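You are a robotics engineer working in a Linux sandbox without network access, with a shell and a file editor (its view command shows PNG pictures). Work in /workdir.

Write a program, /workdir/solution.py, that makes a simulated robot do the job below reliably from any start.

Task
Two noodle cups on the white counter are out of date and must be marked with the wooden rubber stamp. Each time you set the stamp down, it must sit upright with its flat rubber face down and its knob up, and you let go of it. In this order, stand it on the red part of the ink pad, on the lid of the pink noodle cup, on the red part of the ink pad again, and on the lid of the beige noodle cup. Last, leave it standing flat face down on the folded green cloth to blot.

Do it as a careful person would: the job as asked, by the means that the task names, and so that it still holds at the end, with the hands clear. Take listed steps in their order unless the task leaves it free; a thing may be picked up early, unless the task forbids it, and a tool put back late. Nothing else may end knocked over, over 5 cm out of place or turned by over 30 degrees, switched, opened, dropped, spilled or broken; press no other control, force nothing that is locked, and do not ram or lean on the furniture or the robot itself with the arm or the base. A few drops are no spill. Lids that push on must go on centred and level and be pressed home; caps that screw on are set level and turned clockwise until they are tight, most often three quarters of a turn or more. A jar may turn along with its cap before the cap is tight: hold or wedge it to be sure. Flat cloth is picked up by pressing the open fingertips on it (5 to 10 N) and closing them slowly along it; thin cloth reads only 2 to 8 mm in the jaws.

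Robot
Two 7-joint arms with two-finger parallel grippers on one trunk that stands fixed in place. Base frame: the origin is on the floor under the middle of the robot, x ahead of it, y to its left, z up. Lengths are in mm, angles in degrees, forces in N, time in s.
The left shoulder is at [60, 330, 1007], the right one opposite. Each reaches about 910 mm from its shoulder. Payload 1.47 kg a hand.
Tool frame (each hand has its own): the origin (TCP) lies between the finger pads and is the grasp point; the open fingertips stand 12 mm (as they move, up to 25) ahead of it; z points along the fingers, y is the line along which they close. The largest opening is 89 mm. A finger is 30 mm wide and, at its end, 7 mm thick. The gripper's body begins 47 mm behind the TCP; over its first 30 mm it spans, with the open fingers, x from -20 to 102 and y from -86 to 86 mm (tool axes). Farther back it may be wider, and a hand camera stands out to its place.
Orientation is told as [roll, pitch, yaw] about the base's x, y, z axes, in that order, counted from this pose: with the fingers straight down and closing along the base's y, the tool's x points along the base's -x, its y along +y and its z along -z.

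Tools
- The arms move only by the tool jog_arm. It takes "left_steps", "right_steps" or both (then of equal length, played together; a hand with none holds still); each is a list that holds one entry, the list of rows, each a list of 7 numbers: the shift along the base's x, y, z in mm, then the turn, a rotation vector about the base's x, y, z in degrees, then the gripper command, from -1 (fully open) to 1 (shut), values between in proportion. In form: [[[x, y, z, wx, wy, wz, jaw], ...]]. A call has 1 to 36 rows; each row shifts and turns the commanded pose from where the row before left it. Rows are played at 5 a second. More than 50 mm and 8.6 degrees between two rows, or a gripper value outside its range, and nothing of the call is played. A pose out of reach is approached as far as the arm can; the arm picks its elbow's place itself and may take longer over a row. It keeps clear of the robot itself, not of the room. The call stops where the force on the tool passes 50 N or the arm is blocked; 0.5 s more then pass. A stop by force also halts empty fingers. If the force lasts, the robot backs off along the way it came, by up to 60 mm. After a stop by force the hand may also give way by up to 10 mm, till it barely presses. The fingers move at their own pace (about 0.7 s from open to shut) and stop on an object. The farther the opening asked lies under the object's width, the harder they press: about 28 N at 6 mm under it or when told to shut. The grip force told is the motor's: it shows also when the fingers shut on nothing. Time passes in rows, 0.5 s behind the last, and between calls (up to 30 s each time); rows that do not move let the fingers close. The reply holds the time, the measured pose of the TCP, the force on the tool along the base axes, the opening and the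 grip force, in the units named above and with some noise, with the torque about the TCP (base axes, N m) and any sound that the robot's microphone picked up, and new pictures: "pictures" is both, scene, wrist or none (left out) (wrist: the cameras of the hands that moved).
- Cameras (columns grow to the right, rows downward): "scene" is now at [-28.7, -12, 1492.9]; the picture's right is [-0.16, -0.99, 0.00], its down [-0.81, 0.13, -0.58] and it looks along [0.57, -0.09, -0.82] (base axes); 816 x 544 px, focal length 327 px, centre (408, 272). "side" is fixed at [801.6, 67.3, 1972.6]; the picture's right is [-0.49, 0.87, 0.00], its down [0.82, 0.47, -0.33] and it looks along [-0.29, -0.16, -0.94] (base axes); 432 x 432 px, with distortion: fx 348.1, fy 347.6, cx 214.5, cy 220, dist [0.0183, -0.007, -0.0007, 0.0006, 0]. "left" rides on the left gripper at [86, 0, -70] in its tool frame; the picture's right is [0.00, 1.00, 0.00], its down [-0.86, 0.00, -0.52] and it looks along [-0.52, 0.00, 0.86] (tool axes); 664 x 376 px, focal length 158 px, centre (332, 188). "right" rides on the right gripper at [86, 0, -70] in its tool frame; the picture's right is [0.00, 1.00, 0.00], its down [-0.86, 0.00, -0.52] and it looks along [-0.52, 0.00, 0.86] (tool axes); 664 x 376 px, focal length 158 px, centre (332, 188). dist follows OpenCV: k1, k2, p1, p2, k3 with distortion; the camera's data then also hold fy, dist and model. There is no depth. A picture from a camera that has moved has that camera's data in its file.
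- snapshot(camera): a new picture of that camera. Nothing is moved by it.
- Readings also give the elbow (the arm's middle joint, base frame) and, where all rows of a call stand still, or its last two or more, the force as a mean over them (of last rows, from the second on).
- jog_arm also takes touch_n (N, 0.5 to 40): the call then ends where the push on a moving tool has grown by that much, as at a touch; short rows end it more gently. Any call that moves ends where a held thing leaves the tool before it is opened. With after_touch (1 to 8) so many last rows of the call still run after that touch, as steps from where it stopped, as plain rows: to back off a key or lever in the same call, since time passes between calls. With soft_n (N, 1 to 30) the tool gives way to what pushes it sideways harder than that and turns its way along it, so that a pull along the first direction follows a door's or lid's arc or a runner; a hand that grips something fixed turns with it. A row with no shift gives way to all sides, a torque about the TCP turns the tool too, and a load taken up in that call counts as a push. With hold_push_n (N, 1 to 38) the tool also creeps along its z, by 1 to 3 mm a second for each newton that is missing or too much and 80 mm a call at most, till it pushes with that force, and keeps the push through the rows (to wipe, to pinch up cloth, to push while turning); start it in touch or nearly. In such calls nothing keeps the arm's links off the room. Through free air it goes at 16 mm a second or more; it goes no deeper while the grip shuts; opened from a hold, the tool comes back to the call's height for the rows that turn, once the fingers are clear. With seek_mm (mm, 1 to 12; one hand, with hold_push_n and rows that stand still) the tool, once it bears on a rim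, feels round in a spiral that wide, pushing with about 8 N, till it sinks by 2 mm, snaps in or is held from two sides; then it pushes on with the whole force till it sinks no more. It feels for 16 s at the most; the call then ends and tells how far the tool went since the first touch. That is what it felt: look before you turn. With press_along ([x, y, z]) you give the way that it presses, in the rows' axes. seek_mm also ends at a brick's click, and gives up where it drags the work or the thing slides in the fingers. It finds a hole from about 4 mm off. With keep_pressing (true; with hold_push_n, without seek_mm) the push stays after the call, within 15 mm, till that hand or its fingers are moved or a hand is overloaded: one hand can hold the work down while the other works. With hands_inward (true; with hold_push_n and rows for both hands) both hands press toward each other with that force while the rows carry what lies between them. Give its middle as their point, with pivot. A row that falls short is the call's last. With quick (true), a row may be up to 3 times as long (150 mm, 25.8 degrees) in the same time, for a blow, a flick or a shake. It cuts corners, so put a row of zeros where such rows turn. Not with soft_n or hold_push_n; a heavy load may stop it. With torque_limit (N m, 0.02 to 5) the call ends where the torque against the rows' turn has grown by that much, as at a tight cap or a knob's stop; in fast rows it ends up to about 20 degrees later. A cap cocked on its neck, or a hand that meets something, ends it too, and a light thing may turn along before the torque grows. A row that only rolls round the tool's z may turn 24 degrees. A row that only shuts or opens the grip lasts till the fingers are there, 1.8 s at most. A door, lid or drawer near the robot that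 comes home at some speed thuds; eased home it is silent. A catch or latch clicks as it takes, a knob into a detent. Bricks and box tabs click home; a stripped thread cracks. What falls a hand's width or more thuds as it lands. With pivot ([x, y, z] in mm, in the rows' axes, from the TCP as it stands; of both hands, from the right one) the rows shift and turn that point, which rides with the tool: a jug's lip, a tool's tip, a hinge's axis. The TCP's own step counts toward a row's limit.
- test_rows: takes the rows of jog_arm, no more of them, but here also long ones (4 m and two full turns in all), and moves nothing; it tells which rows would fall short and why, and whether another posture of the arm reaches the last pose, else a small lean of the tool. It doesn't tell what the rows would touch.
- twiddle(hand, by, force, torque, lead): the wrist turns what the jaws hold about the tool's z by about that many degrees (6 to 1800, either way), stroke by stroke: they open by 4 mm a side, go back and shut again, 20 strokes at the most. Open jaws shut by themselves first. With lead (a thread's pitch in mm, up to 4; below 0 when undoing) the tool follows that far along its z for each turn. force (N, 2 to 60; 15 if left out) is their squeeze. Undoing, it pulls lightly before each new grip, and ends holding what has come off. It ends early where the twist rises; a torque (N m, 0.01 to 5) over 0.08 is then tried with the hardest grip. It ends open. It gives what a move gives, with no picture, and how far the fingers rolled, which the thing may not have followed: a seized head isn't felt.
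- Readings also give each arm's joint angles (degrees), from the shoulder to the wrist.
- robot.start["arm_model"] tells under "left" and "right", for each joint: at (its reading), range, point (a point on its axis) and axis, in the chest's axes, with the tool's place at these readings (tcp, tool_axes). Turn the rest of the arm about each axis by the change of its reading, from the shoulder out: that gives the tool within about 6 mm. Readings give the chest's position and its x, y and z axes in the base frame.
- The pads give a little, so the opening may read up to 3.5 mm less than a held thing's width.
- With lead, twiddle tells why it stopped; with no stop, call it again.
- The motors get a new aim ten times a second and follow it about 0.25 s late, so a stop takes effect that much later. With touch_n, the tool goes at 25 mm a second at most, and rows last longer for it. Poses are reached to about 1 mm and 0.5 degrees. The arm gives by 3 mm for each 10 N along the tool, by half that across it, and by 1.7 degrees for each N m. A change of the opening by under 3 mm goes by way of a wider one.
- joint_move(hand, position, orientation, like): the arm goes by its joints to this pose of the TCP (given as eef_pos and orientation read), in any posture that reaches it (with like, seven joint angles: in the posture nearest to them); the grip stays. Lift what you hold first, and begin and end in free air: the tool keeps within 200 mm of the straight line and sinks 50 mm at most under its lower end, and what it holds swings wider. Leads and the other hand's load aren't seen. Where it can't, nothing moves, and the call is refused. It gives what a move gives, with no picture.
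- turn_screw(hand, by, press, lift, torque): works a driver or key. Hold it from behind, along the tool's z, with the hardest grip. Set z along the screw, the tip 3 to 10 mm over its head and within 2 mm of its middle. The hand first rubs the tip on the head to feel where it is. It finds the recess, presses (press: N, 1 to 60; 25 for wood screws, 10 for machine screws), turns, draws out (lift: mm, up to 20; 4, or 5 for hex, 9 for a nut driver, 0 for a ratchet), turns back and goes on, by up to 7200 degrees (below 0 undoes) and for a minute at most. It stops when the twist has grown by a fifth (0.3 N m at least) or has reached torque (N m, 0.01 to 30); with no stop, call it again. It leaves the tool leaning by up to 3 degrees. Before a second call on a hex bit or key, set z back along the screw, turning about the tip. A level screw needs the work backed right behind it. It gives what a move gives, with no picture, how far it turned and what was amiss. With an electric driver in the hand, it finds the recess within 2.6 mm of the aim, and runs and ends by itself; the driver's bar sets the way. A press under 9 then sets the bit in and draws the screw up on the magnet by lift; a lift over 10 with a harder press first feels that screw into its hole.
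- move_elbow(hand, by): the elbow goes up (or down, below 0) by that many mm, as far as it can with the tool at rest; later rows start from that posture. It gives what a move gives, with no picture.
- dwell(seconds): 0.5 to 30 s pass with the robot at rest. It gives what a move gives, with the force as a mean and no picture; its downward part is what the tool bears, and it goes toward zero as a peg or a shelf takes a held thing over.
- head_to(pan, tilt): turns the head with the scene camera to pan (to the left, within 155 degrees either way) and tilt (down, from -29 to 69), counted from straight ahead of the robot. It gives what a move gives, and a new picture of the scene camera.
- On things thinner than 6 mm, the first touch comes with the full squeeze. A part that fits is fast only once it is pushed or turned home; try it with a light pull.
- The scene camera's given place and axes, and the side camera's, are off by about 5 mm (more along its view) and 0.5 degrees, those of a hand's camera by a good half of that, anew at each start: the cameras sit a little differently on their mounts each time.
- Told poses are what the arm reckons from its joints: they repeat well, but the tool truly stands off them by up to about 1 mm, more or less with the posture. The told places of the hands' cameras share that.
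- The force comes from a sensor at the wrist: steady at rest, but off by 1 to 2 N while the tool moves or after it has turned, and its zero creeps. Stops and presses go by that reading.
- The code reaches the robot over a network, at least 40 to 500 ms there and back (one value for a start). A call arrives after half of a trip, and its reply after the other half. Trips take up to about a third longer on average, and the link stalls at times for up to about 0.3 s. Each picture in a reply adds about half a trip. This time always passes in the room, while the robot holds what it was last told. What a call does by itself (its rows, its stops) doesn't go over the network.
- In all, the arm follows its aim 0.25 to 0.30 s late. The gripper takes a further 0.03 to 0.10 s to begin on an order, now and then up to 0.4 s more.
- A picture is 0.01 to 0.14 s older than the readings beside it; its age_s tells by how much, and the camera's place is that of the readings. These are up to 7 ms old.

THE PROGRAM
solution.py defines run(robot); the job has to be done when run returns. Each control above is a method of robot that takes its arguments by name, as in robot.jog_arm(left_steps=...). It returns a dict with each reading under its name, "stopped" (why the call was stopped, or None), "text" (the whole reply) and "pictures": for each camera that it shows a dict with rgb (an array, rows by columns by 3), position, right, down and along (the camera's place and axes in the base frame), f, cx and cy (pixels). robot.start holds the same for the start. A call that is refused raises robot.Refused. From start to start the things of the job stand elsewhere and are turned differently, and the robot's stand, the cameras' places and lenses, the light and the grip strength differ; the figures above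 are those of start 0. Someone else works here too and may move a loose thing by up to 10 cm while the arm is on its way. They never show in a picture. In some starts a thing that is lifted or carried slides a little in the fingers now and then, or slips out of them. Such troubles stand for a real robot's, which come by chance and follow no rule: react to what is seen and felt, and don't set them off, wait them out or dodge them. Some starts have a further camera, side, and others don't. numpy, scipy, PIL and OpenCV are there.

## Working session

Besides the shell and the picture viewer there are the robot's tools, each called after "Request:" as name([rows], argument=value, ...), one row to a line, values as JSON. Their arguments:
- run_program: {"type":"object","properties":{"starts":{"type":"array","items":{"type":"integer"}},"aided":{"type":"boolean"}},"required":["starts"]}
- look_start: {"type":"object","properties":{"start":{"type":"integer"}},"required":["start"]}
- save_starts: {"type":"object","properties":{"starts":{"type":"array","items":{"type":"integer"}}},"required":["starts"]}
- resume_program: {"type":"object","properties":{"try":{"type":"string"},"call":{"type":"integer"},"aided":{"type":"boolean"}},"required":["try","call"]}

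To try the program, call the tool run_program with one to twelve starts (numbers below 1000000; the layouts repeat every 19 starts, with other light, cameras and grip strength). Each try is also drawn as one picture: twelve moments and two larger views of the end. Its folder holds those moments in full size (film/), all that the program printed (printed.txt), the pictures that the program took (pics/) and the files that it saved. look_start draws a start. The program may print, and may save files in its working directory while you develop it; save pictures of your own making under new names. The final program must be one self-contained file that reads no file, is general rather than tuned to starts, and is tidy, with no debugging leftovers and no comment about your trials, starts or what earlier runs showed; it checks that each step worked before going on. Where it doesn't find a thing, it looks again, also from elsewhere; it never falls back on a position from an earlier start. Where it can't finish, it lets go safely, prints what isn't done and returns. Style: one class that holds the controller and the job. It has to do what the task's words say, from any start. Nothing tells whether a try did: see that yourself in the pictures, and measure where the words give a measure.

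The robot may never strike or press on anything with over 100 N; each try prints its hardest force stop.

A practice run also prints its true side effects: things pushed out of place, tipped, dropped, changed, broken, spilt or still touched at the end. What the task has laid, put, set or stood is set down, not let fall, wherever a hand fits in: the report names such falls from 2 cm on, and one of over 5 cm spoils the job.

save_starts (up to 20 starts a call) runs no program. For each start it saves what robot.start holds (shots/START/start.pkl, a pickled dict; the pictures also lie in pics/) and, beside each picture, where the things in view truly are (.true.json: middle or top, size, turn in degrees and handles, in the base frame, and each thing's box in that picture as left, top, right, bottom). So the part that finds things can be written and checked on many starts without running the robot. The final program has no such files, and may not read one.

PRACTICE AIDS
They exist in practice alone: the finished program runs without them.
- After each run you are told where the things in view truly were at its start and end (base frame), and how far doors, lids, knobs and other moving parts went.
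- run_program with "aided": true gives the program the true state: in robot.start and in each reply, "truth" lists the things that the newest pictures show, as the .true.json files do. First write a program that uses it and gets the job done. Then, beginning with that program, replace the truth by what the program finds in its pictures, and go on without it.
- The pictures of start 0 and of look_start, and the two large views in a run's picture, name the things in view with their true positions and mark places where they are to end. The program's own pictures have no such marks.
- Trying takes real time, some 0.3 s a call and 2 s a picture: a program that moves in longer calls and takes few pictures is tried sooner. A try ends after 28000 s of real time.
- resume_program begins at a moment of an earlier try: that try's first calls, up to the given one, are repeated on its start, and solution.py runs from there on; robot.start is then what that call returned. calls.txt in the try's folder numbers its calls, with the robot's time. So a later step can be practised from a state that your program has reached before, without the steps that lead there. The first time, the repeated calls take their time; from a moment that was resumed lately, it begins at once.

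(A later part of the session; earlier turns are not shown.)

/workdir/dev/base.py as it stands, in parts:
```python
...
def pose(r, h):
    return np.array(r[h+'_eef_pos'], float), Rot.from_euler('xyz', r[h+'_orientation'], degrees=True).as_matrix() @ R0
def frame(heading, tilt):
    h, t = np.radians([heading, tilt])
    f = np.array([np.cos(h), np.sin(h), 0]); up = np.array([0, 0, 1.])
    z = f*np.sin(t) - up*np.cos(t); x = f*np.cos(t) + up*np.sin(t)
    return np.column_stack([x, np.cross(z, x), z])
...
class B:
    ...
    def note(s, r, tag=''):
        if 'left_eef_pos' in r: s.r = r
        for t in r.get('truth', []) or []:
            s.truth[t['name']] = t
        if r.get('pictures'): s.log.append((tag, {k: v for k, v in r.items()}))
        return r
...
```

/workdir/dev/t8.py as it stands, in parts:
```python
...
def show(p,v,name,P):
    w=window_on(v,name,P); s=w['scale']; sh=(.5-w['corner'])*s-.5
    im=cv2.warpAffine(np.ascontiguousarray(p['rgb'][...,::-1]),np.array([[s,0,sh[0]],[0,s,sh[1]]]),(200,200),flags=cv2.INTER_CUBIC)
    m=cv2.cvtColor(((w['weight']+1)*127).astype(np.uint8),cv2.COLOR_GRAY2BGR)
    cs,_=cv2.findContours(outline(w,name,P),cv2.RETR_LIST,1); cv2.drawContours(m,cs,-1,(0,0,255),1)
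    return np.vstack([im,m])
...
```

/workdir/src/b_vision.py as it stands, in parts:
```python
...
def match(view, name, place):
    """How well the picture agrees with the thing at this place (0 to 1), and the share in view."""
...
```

View /workdir/my/a.png

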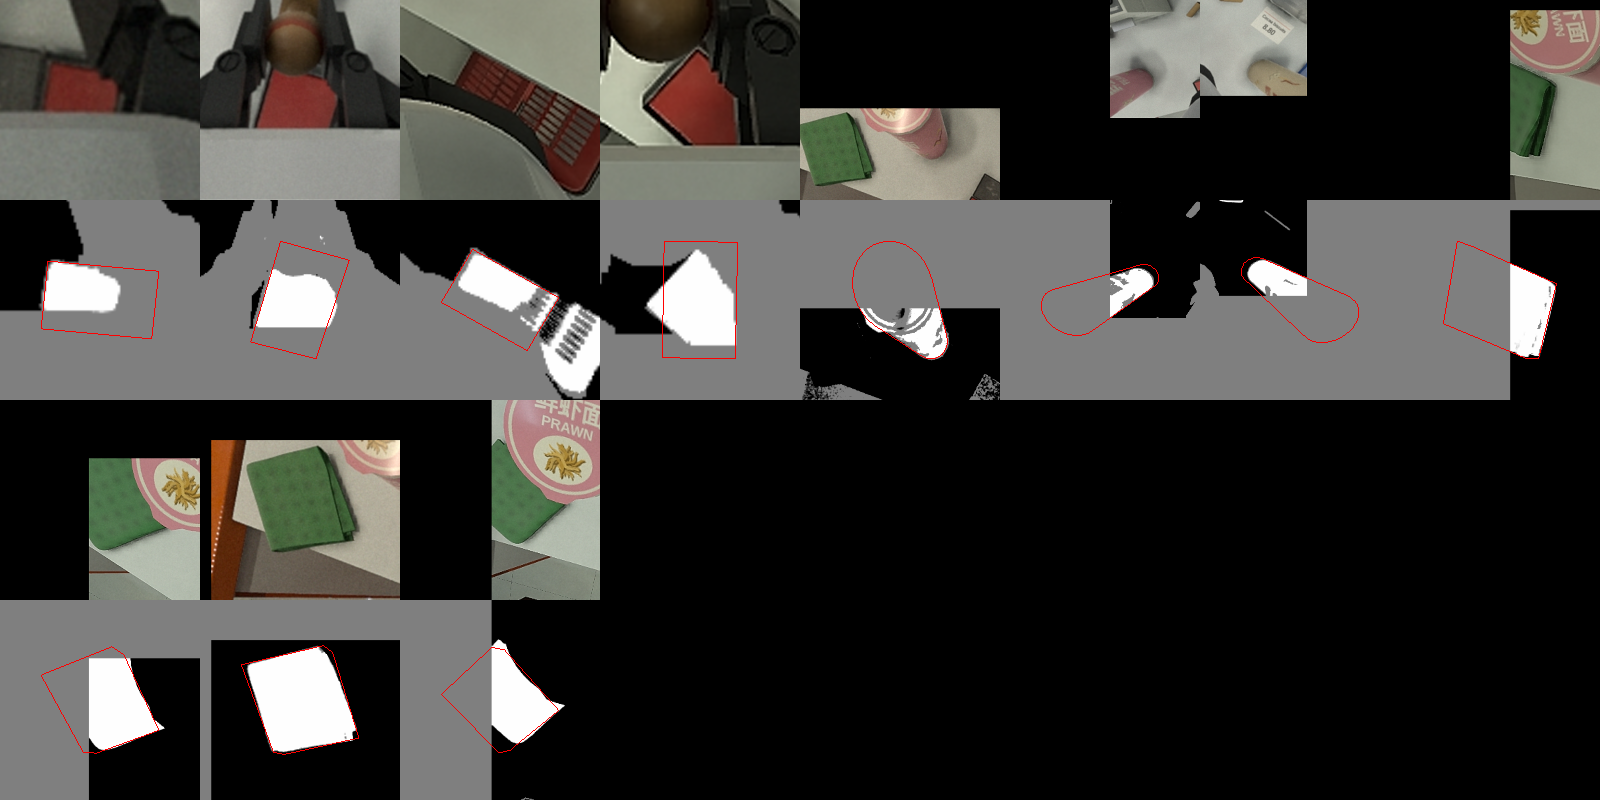

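```bash
cd /workdir
python3 - <<'EOF'
import pickle,glob,re,numpy as np
st=pickle.load(open('shots/0/start.pkl','rb'))
print(list(st.keys()))
for j in st['arm_model']['right']['joints'] if isinstance(st['arm_model']['right'],dict) and 'joints' in st['arm_model']['right'] else [st['arm_model']['right']]: print(j)
from collections import defaultdict
E=defaultdict(list)
for f in glob.glob('runs/00[56]_*/out.txt'):
    for l in open(f):
        m=re.match(r'(\w+) (left|right) t \S+ err \[(.*?)\] (\S+) stop (\S+)',l)
        if m: E[m[1]].append([np.linalg.norm([float(x) for x in m[3].split()]),float(m[4])])
for k,v in E.items(): print(k,len(v),np.round(np.percentile(v,[50,95,100],axis=0).T,1).tolist())
EOF
ls runs/006_start13; cat runs/006_start13/printed.txt | head -20; grep -A3 -B3 LOST runs/006_start13/out.txt | cut -c1-400
```

```text
['stopped', 'text', 'time_s', 'left_eef_pos', 'left_orientation', 'left_wrist_force', 'left_torque', 'left_gripper_width', 'left_finger_force', 'left_joint angles', 'left_elbow', 'right_eef_pos', 'right_orientation', 'right_wrist_force', 'right_torque', 'right_gripper_width', 'right_finger_force', 'right_joint angles', 'right_elbow', 'chest position', 'chest axes', 'head pan, tilt', 'pictures', 'arm_model']
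{'at': [69.93, -31.4, -26.71, 102.93, -14.06, 105.15, -137.11], 'range': [[-175.0, 175.0], [-116.0, 118.0], [-175.0, 175.0], [-3.0, 181.0], [-175.0, 175.0], [-95.0, 178.0], [-175.0, 175.0]], 'point': [[60.0, -330.0, 0.0], [60.0, -330.0, 0.0], [7.6, -473.4, 250.1], [43.5, -443.9, 274.5], [283.9, -246.1, 437.0], [283.9, -246.1, 437.0], [339.6, -194.2, 340.1]], 'axis': [[0.0, 0.0, 1.0], [-0.9393, 0.3432, 0.0], [-0.1788, -0.4894, 0.8535], [-0.7073, 0.667, 0.2342], [0.7066, 0.6571, 0.2626], [-0.681, 0.7323, -0.0003], [0.0012, 0.0007, -1.0]], 'slides': [False, False, False, False, False, False, False], 'tcp': [339.8, -194.1, 190.3], 'tool_axes': [[-1.0, -0.0004, -0.0012], [-0.0004, 1.0, 0.0007], [0.0012, 0.0007, -1.0]]}
over 28 [[1.3, 2.2, 2.7], [0.3, 0.5, 0.5]]
pre 96 [[0.8, 1.9, 2.5], [0.3, 0.5, 0.6]]
at 96 [[0.7, 1.6, 3.4], [0.3, 0.5, 0.6]]
lift 96 [[0.9, 2.1, 4.0], [0.3, 0.5, 0.7]]
look 96 [[1.3, 2.7, 98.2], [0.3, 0.5, 9.8]]
above 95 [[1.1, 2.0, 2.8], [0.3, 0.5, 0.6]]
low 95 [[1.0, 2.1, 2.9], [0.2, 0.4, 0.6]]
touch 95 [[8.1, 9.4, 10.6], [0.2, 0.4, 0.5]]
free 95 [[0.8, 1.5, 2.0], [0.2, 0.5, 0.5]]
end 18 [[1.1, 2.0, 2.1], [0.3, 0.5, 0.6]]
lost 1 [[0.4, 0.4, 0.4], [0.0, 0.0, 0.0]]
fallen 1 [[0.5, 0.5, 0.5], [0.1, 0.1, 0.1]]
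calls.txt
film
film.png
log.pkl
out.txt
pics
printed.txt
solution.py
   stamp lift [652.0, -454.0, 1008.0] -133.0 0 inhand [-0.9  0.3  0. ]
look right t 89.5 err [ 21.3 -95.9   0.7] 9.8 stop stopped in row 10 (right hand): the held thing left the tool; the commanded pose is now the measured one F [-1.4, 2.7, 0.1] w 0.0 [6.2, -0.5, 16.5, 119.6, -0.1, 35.8, 0.4]
   stamp look [74.0, 599.0, 16.0] 70.0 89 
LOST time_s: 89.5
left_eef_pos: [379.5, 481.5, 1129.3]
left_orientation: [0.2, 30.0, -179.9]
left_wrist_force: [0.0, 0.7, -0.9]
```

```bash
cd /workdir && tail -n 45 runs/006_start13/out.txt | cut -c1-260; tail -n 12 runs/006_start13/calls.txt | cut -c1-200; ls runs/006_start13/film runs/006_start13/pics | tail -n 30
```

```text
grip -0.8 79.5 0.1 [-0.2, 0.0, 0.1]
free right t 81.5 err [ 0.3  0.  -0.5] 0.5 stop None F [-0.1, -0.3, -0.1] w 79.5 [-11.5, 7.3, -0.1, 106.3, -0.5, 41.7, 0.0]
   stamp free [653.0, -454.0, 973.0] -134.0 0 inhand [-25.9   0.8  53.6]
   stamp plan folded cleaning cloth [653.0, -454.0, 973.0] -134.0 0 inhand [-25.9   0.8  53.6]
PLAN folded cleaning cloth (np.float64(0.0), 'right', 25, np.float64(-11.810724527186432), np.float64(32.23678655213023)) relay
grip -0.8 79.5 0.1 [-0.2, -0.3, 0.2]
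pre right t 83.4 err [-0.5  0.4  0.6] 0.3 stop None F [-0.1, -0.2, 0.3] w 79.5 [-11.7, 6.8, -0.1, 106.9, 0.1, 41.0, 0.1]
   stamp pre [653.0, -454.0, 973.0] -134.0 0 
at right t 84.6 err [-0.1 -0.5 -0.4] 0.3 stop None F [-0.4, -0.2, 0.4] w 79.5 [-11.6, 10.3, -0.3, 112.7, 0.1, 32.2, 0.1]
   stamp at [653.0, -454.0, 973.0] -134.0 0 inhand [ 0.2 -0.5 -0.4]
grip 1 30.4 27.6 [-0.3, 0.1, 0.2]
   stamp shut [653.0, -455.0, 973.0] -134.0 0 inhand [0.2 0.3 0.5]
lift right t 87.0 err [-0.2  0.1 -1.6] 0.4 stop None F [-0.4, -0.4, -0.5] w 30.4 [-11.6, 8.0, -0.3, 109.5, 0.4, 37.5, -0.6]
   stamp lift [652.0, -454.0, 1008.0] -133.0 0 inhand [-0.9  0.3  0. ]
look right t 89.5 err [ 21.3 -95.9   0.7] 9.8 stop stopped in row 10 (right hand): the held thing left the tool; the commanded pose is now the measured one F [-1.4, 2.7, 0.1] w 0.0 [6.2, -0.5, 16.5, 119.6, -0.1, 35.8, 0.4]
   stamp look [74.0, 599.0, 16.0] 70.0 89 
LOST time_s: 89.5
left_eef_pos: [379.5, 481.5, 1129.3]
left_orientation: [0.2, 30.0, -179.9]
left_wrist_force: [0.0, 0.7, -0.9]
left_torque: [-0.1, -0.02, -0.02]
left_gripper_width: 88.8
left_finger_force: 0.0
left_joint angles: [-5.7, -48.2, -18.7, 137.8, -3.4, 60.6, -21.0]
left_elbow: [-126.0, 328.0, 1238.9]
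right_eef_pos: [577.1, -113.2, 1010.7]
right_orientation: [0.2, 25.1, -157.5]
right_wrist_force: [-1.4, 2.7, 0.1]
right_torque: [-0.2, -0.12, -0.11]
right_gripper_width: 0.0
right_finger_force: 21.5
right_joint angles: [6.2, -0.5, 16.5, 119.6, -0.1, 35.8, 0.4]
right_elbow: [106.1, -310.1, 1299.8]
right joints allow a turn about the tool's z of: [170.0, -170.0]
chest position: [-0.0, 0.8, 1007.0]
chest axes: [[1.0, 0.0002, 0.0001], [-0.0002, 1.0, -0.0008], [-0.0001, 0.0008, 1.0]]
head pan, tilt: [0.0, 45.1]
heard: thud
stopped in row 10 (right hand): the held thing left the tool; the commanded pose is now the measured one
grip -1 88.8 0.1 [0.1, -0.1, -0.3]
lost right t 94.6 err [-0.1 -0.4  0.1] 0.0 stop None F [0.2, -0.2, -0.5] w 88.8 [6.0, -1.6, 16.0, 117.6, 0.2, 38.9, 0.3]
   stamp plan folded cleaning cloth [71.0, 601.0, 16.0] 67.0 89 
fallen right t 95.8 err [-0.3  0.3 -0.2] 0.1 stop None F [0.0, -0.1, 0.2] w 88.8 [6.8, -10.2, 16.2, 121.3, 2.8, 43.4, 0.1]
end right t 99.2 err [0.1 0.6 0.1] 0.2 stop None F [-0.3, 0.0, -0.1] w 88.8 [-8.8, -47.3, -16.6, 137.6, -1.1, 60.7, -22.9]
{'rubber stamp': ([51.0, 609.0, 16.0], 67.0), 'ink pad': ([629.0, -95.0, 814.0], -99.0), 'prawn noodle cup': ([771.0, 113.0, 856.0], -105.0), 'mushroom noodle cup': ([654.0, -453.0, 856.0], -94.0), 'folded cleaning cloth': ([649.0, 338.0, 810.0], 31.0), 'biscu
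48 81.5 s jog_arm
49 82.6 s jog_arm
50 83.4 s jog_arm
51 84.6 s jog_arm
52 86.1 s jog_arm
53 87.0 s jog_arm
54 89.5 s jog_arm
55 92.1 s dwell
56 93.6 s jog_arm
57 94.6 s jog_arm
58 95.8 s jog_arm
59 99.2 s jog_arm
054_right.json
054_right.png
056_right.json
056_right.png
058_right.json
058_right.png
060_right.json
060_right.png
063_right.json
063_right.png
064_right.json
064_right.png
065_right.json
065_right.png
066_right.json
066_right.png
068_right.json
068_right.png
071_right.json
071_right.png
071_scene.json
071_scene.png
072_right.json
072_right.png
073_right.json
073_right.png
073_scene.json
073_scene.png
074_scene.json
074_scene.png
```

View /workdir/runs/006_start13/film.png

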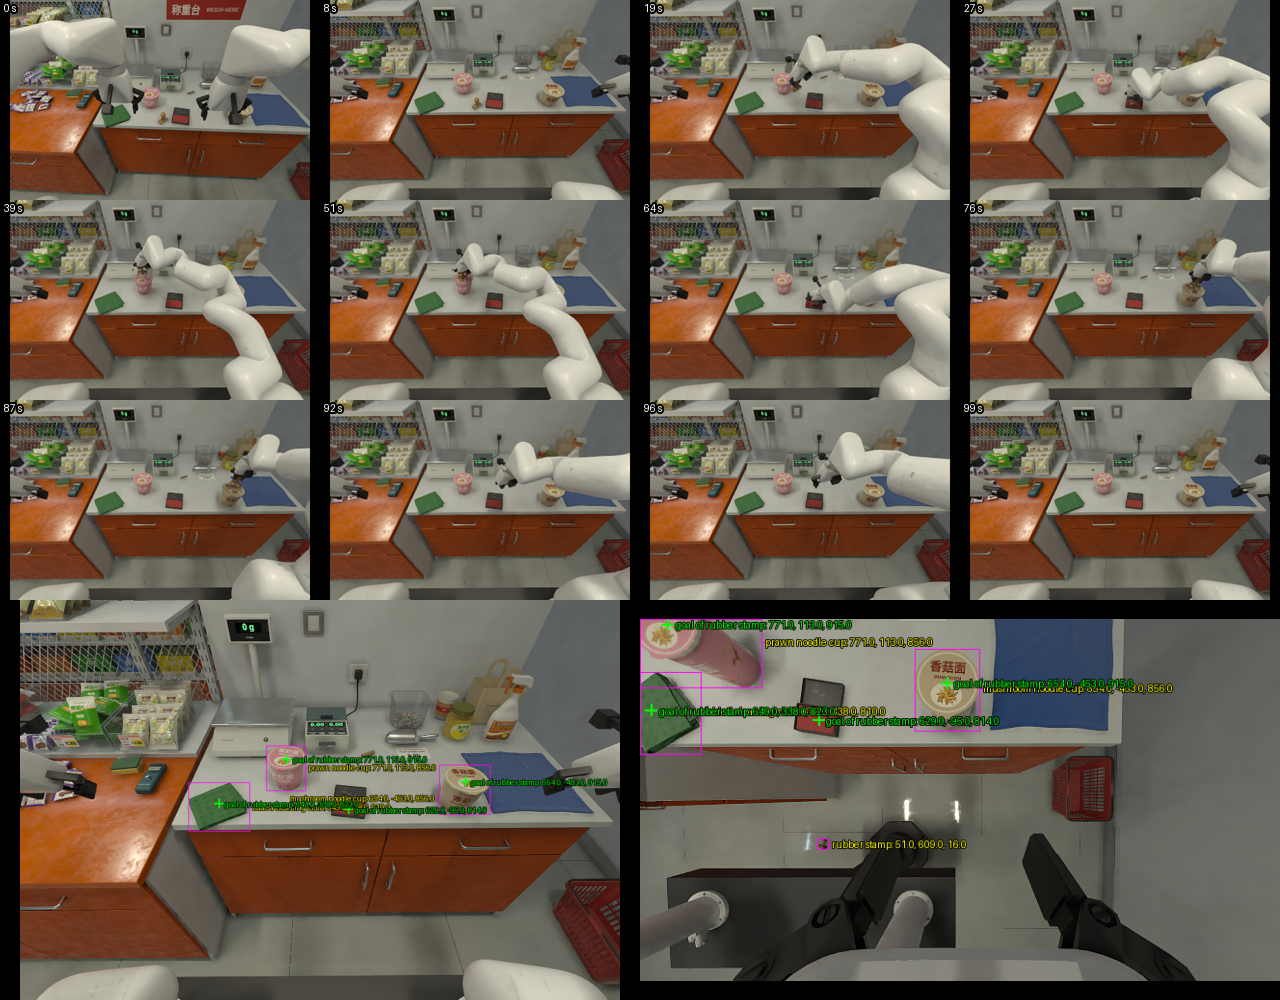

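```bash
cd /workdir && cat > dev/p5.py <<'EOF'
def run(robot):
    b = B(robot); h='right'; b.jaw[h]=1
    p,R=pose(b.r,h)
    def S(r):
        t=[t for t in r.get('truth') or [] if t['name']=='rubber stamp']
        print('   ', r['time_s'], r[h+'_eef_pos'], r[h+'_gripper_width'], r['stopped'], [(x['centre'],x['tilt']) for x in t], [l for l in r['text'].split('\n') if 'heard' in l])
    for goal in ([700,-300,1010],[700,-100,1010],[640,100,1010],[700,-200,1010],[700,-400,1010]):
        rows=b.rows(h,np.array(goal,float),frame(10,25),25)
        r=b.note(robot.jog_arm(right_steps=[rows],pictures='wrist')); S(r)
        if r[h+'_gripper_width']<10: break
    r=b.note(robot.jog_arm(right_steps=[[[0,0,20,0,0,0,-1]]*4],pictures='both')); S(r)
EOF
cat dev/base.py dev/p5.py > solution.py
```

```text
(no output)
```

Request:
resume_program(try="006_start13", call=53, aided=true)

```text
start 13: the program ran to its end; ended at 102 s after 6 calls; force stops 0; side effects: stamp was dropped, not set down; rubber stamp was let fall 14 cm into its place; picture: runs/008_start13/film.png
truly, at the start (base frame, mm): rubber stamp middle [615.0, 20.0, 839.0], turned -49.0 degrees; ink pad top [629.0, -95.0, 814.0], turned -99.0 degrees; prawn noodle cup middle [771.0, 113.0, 856.0], turned -105.0 degrees; mushroom noodle cup middle [654.0, -453.0, 856.0], turned -94.0 degrees; folded cleaning cloth middle [649.0, 338.0, 810.0], turned 31.0 degrees
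truly, at the end (base frame, mm): rubber stamp middle [697.0, -375.0, 839.0], turned -81.0 degrees; ink pad top [629.0, -95.0, 814.0], turned -99.0 degrees; prawn noodle cup middle [771.0, 113.0, 856.0], turned -105.0 degrees; mushroom noodle cup middle [654.0, -454.0, 856.0], turned -95.0 degrees; folded cleaning cloth middle [649.0, 338.0, 810.0], turned 31.0 degrees; old price card middle [940.0, -380.0, 800.0], turned -90.0 degrees; empty roll core middle [924.0, -195.0, 808.0], turned -150.0 degrees; ink pad middle [665.0, -100.0, 808.0], turned -99.0 degrees; sweets scoop middle [1020.0, -390.0, 821.0], turned -90.0 degrees; microfibre cloth middle [770.0, -731.0, 803.0], its own corners [[605.0, -562.0, 803.0], [603.0, -885.0, 804.0], [926.0, -894.0, 803.0], [928.0, -571.0, 805.0]], 100% lying open; jar lid middle [1070.0, -590.0, 926.0], turned -90.0 degrees
truly, parts that move: biscuit price key slides from 0 (shut) to 2 (open) mm: -0 at the start, -0 to -0 on the way, -0 at the end; rusk price key slides from 0 (shut) to 2 (open) mm: -0 at the start, -0 to -0 on the way, -0 at the end; sweets price key slides from 0 (shut) to 2 (open) mm: -0 at the start, -0 to -0 on the way, -0 at the end; print key slides from 0 (shut) to 2 (open) mm: -0 at the start, -0 to -0 on the way, -0 at the end; left counter drawer slides from 0 (shut) to 380 (open) mm: 0 at the start, 0 to 0 on the way, 0 at the end; shop scale tare button slides from 0 (shut) to 2 (open) mm: -0 at the start, -0 to -0 on the way, -0 at the end; printer lid turns from 0 (shut) to 105 (open) degrees: -0 at the start, -0 to -0 on the way, -0 at the end; right counter drawer slides from 0 (shut) to 380 (open) mm: 0 at the start, 0 to 0 on the way, 0 at the end
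    89.2 [700.4, -300.4, 1011.1] 30.7 None [([699.0, -299.0, 990.0], 4)] []
    91.8 [701.0, -99.7, 1009.4] 30.7 None [([700.0, -99.0, 988.0], 4)] []
    94.5 [639.6, 100.4, 1010.7] 30.7 None [([638.0, 101.0, 989.0], 4)] []
    97.8 [699.2, -199.8, 1009.6] 30.7 None [([698.0, -199.0, 988.0], 4)] []
    100.3 [700.3, -399.0, 1008.9] 30.7 None [([699.0, -398.0, 988.0], 4)] []
    101.8 [700.2, -400.1, 1088.8] 88.8 None [([697.0, -377.0, 839.0], 1)] []
```

```bash
cd /workdir && grep -n "PLAN" runs/006_start13/out.txt | cut -c1-200; cat > dev/p5.py <<'EOF'
def run(robot):
    b = B(robot); h='right'; b.jaw[h]=1
    def S(r):
        t=[t for t in r.get('truth') or [] if t['name']=='rubber stamp']
        print('   ', r['time_s'], r[h+'_eef_pos'], r[h+'_gripper_width'], r['stopped'], [(x['centre'],x['tilt']) for x in t], [l for l in r['text'].split('\n') if 'heard' in l])
    rows=b.rows(h,np.array([690,-17,1010.]),frame(32.2,25),45)
    r=b.note(robot.jog_arm(right_steps=[rows],pictures='both')); S(r)
    r=b.note(robot.jog_arm(right_steps=[[[0,0,0,0,0,0,1]]*4],pictures='both')); S(r)
EOF
cat dev/base.py dev/p5.py > solution.py
```

```text
3:PLAN ink pad (np.float64(0.5376540592310868), 'right', 25, np.float64(47.23678655213023), np.float64(-2.7632134478697665)) 
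25:PLAN prawn noodle cup (np.float64(1.0), 'right', 40, np.float64(22.40540888336535), np.float64(31.92563461038093)) 
46:PLAN ink pad (np.float64(1.0001916817131626), 'right', 40, np.float64(31.92563461038093), np.float64(21.92563461038092)) 
67:PLAN mushroom noodle cup (np.float64(0.0), 'right', 25, np.float64(22.40540888336535), np.float64(-11.698937608802659)) 
88:PLAN folded cleaning cloth (np.float64(0.0), 'right', 25, np.float64(-11.810724527186432), np.float64(32.23678655213023)) relay
```

Request:
resume_program(try="006_start13", call=53, aided=true)

```text
start 13: the program ran to its end; ended at 93 s after 2 calls; force stops 0; side effects: stamp is still touched; picture: runs/009_start13/film.png
truly, at the start (base frame, mm): rubber stamp middle [615.0, 20.0, 839.0], turned -49.0 degrees; ink pad top [629.0, -95.0, 814.0], turned -99.0 degrees; prawn noodle cup middle [771.0, 113.0, 856.0], turned -105.0 degrees; mushroom noodle cup middle [654.0, -453.0, 856.0], turned -94.0 degrees; folded cleaning cloth middle [649.0, 338.0, 810.0], turned 31.0 degrees
truly, at the end (base frame, mm): rubber stamp middle [690.0, -17.0, 989.0], turned -90.0 degrees; ink pad top [629.0, -95.0, 814.0], turned -99.0 degrees; prawn noodle cup middle [771.0, 113.0, 856.0], turned -105.0 degrees; mushroom noodle cup middle [654.0, -453.0, 856.0], turned -94.0 degrees; folded cleaning cloth middle [649.0, 338.0, 810.0], turned 31.0 degrees; ink pad middle [665.0, -100.0, 808.0], turned -99.0 degrees; rusk price key middle [978.0, -11.0, 887.0], slid to -0.0 (shut 0.0, open 2.0); sweets price key middle [978.0, -49.0, 887.0], slid to -0.0 (shut 0.0, open 2.0); biscuit price key middle [978.0, 26.0, 887.0], slid to -0.0 (shut 0.0, open 2.0); print key middle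 [978.0, -86.0, 887.0], slid to -0.0 (shut 0.0, open 2.0); empty roll core middle [924.0, -195.0, 808.0], turned -150.0 degrees; shop scale tare button middle [946.0, 210.0, 864.0], slid to -0.0 (shut 0.0, open 2.0); label printer middle [1037.0, -30.0, 842.0], turned -90.0 degrees; left counter drawer middle [770.0, 110.0, 645.0], slid to 0.0 (shut 0.0, open 380.0); printer lid middle [1102.0, -30.0, 889.0], turned to -0.0 degrees (shut 0.0, open 105.0)
truly, parts that move: right counter drawer slides from 0 (shut) to 380 (open) mm: 0 at the start, 0 to 0 on the way, 0 at the end; rusk price key slides from 0 (shut) to 2 (open) mm: -0 at the start, -0 to -0 on the way, -0 at the end; sweets price key slides from 0 (shut) to 2 (open) mm: -0 at the start, -0 to -0 on the way, -0 at the end; biscuit price key slides from 0 (shut) to 2 (open) mm: -0 at the start, -0 to -0 on the way, -0 at the end; print key slides from 0 (shut) to 2 (open) mm: -0 at the start, -0 to -0 on the way, -0 at the end; shop scale tare button slides from 0 (shut) to 2 (open) mm: -0 at the start, -0 to -0 on the way, -0 at the end; left counter drawer slides from 0 (shut) to 380 (open) mm: 0 at the start, 0 to 0 on the way, 0 at the end; printer lid turns from 0 (shut) to 105 (open) degrees: -0 at the start, -0 to -0 on the way, -0 at the end
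    90.5 [690.2, -17.8, 1010.9] 30.4 None [([690.0, -18.0, 988.0], 0)] []
    92.9 [689.9, -16.7, 1011.0] 30.4 None [([690.0, -17.0, 989.0], 0)] []
```

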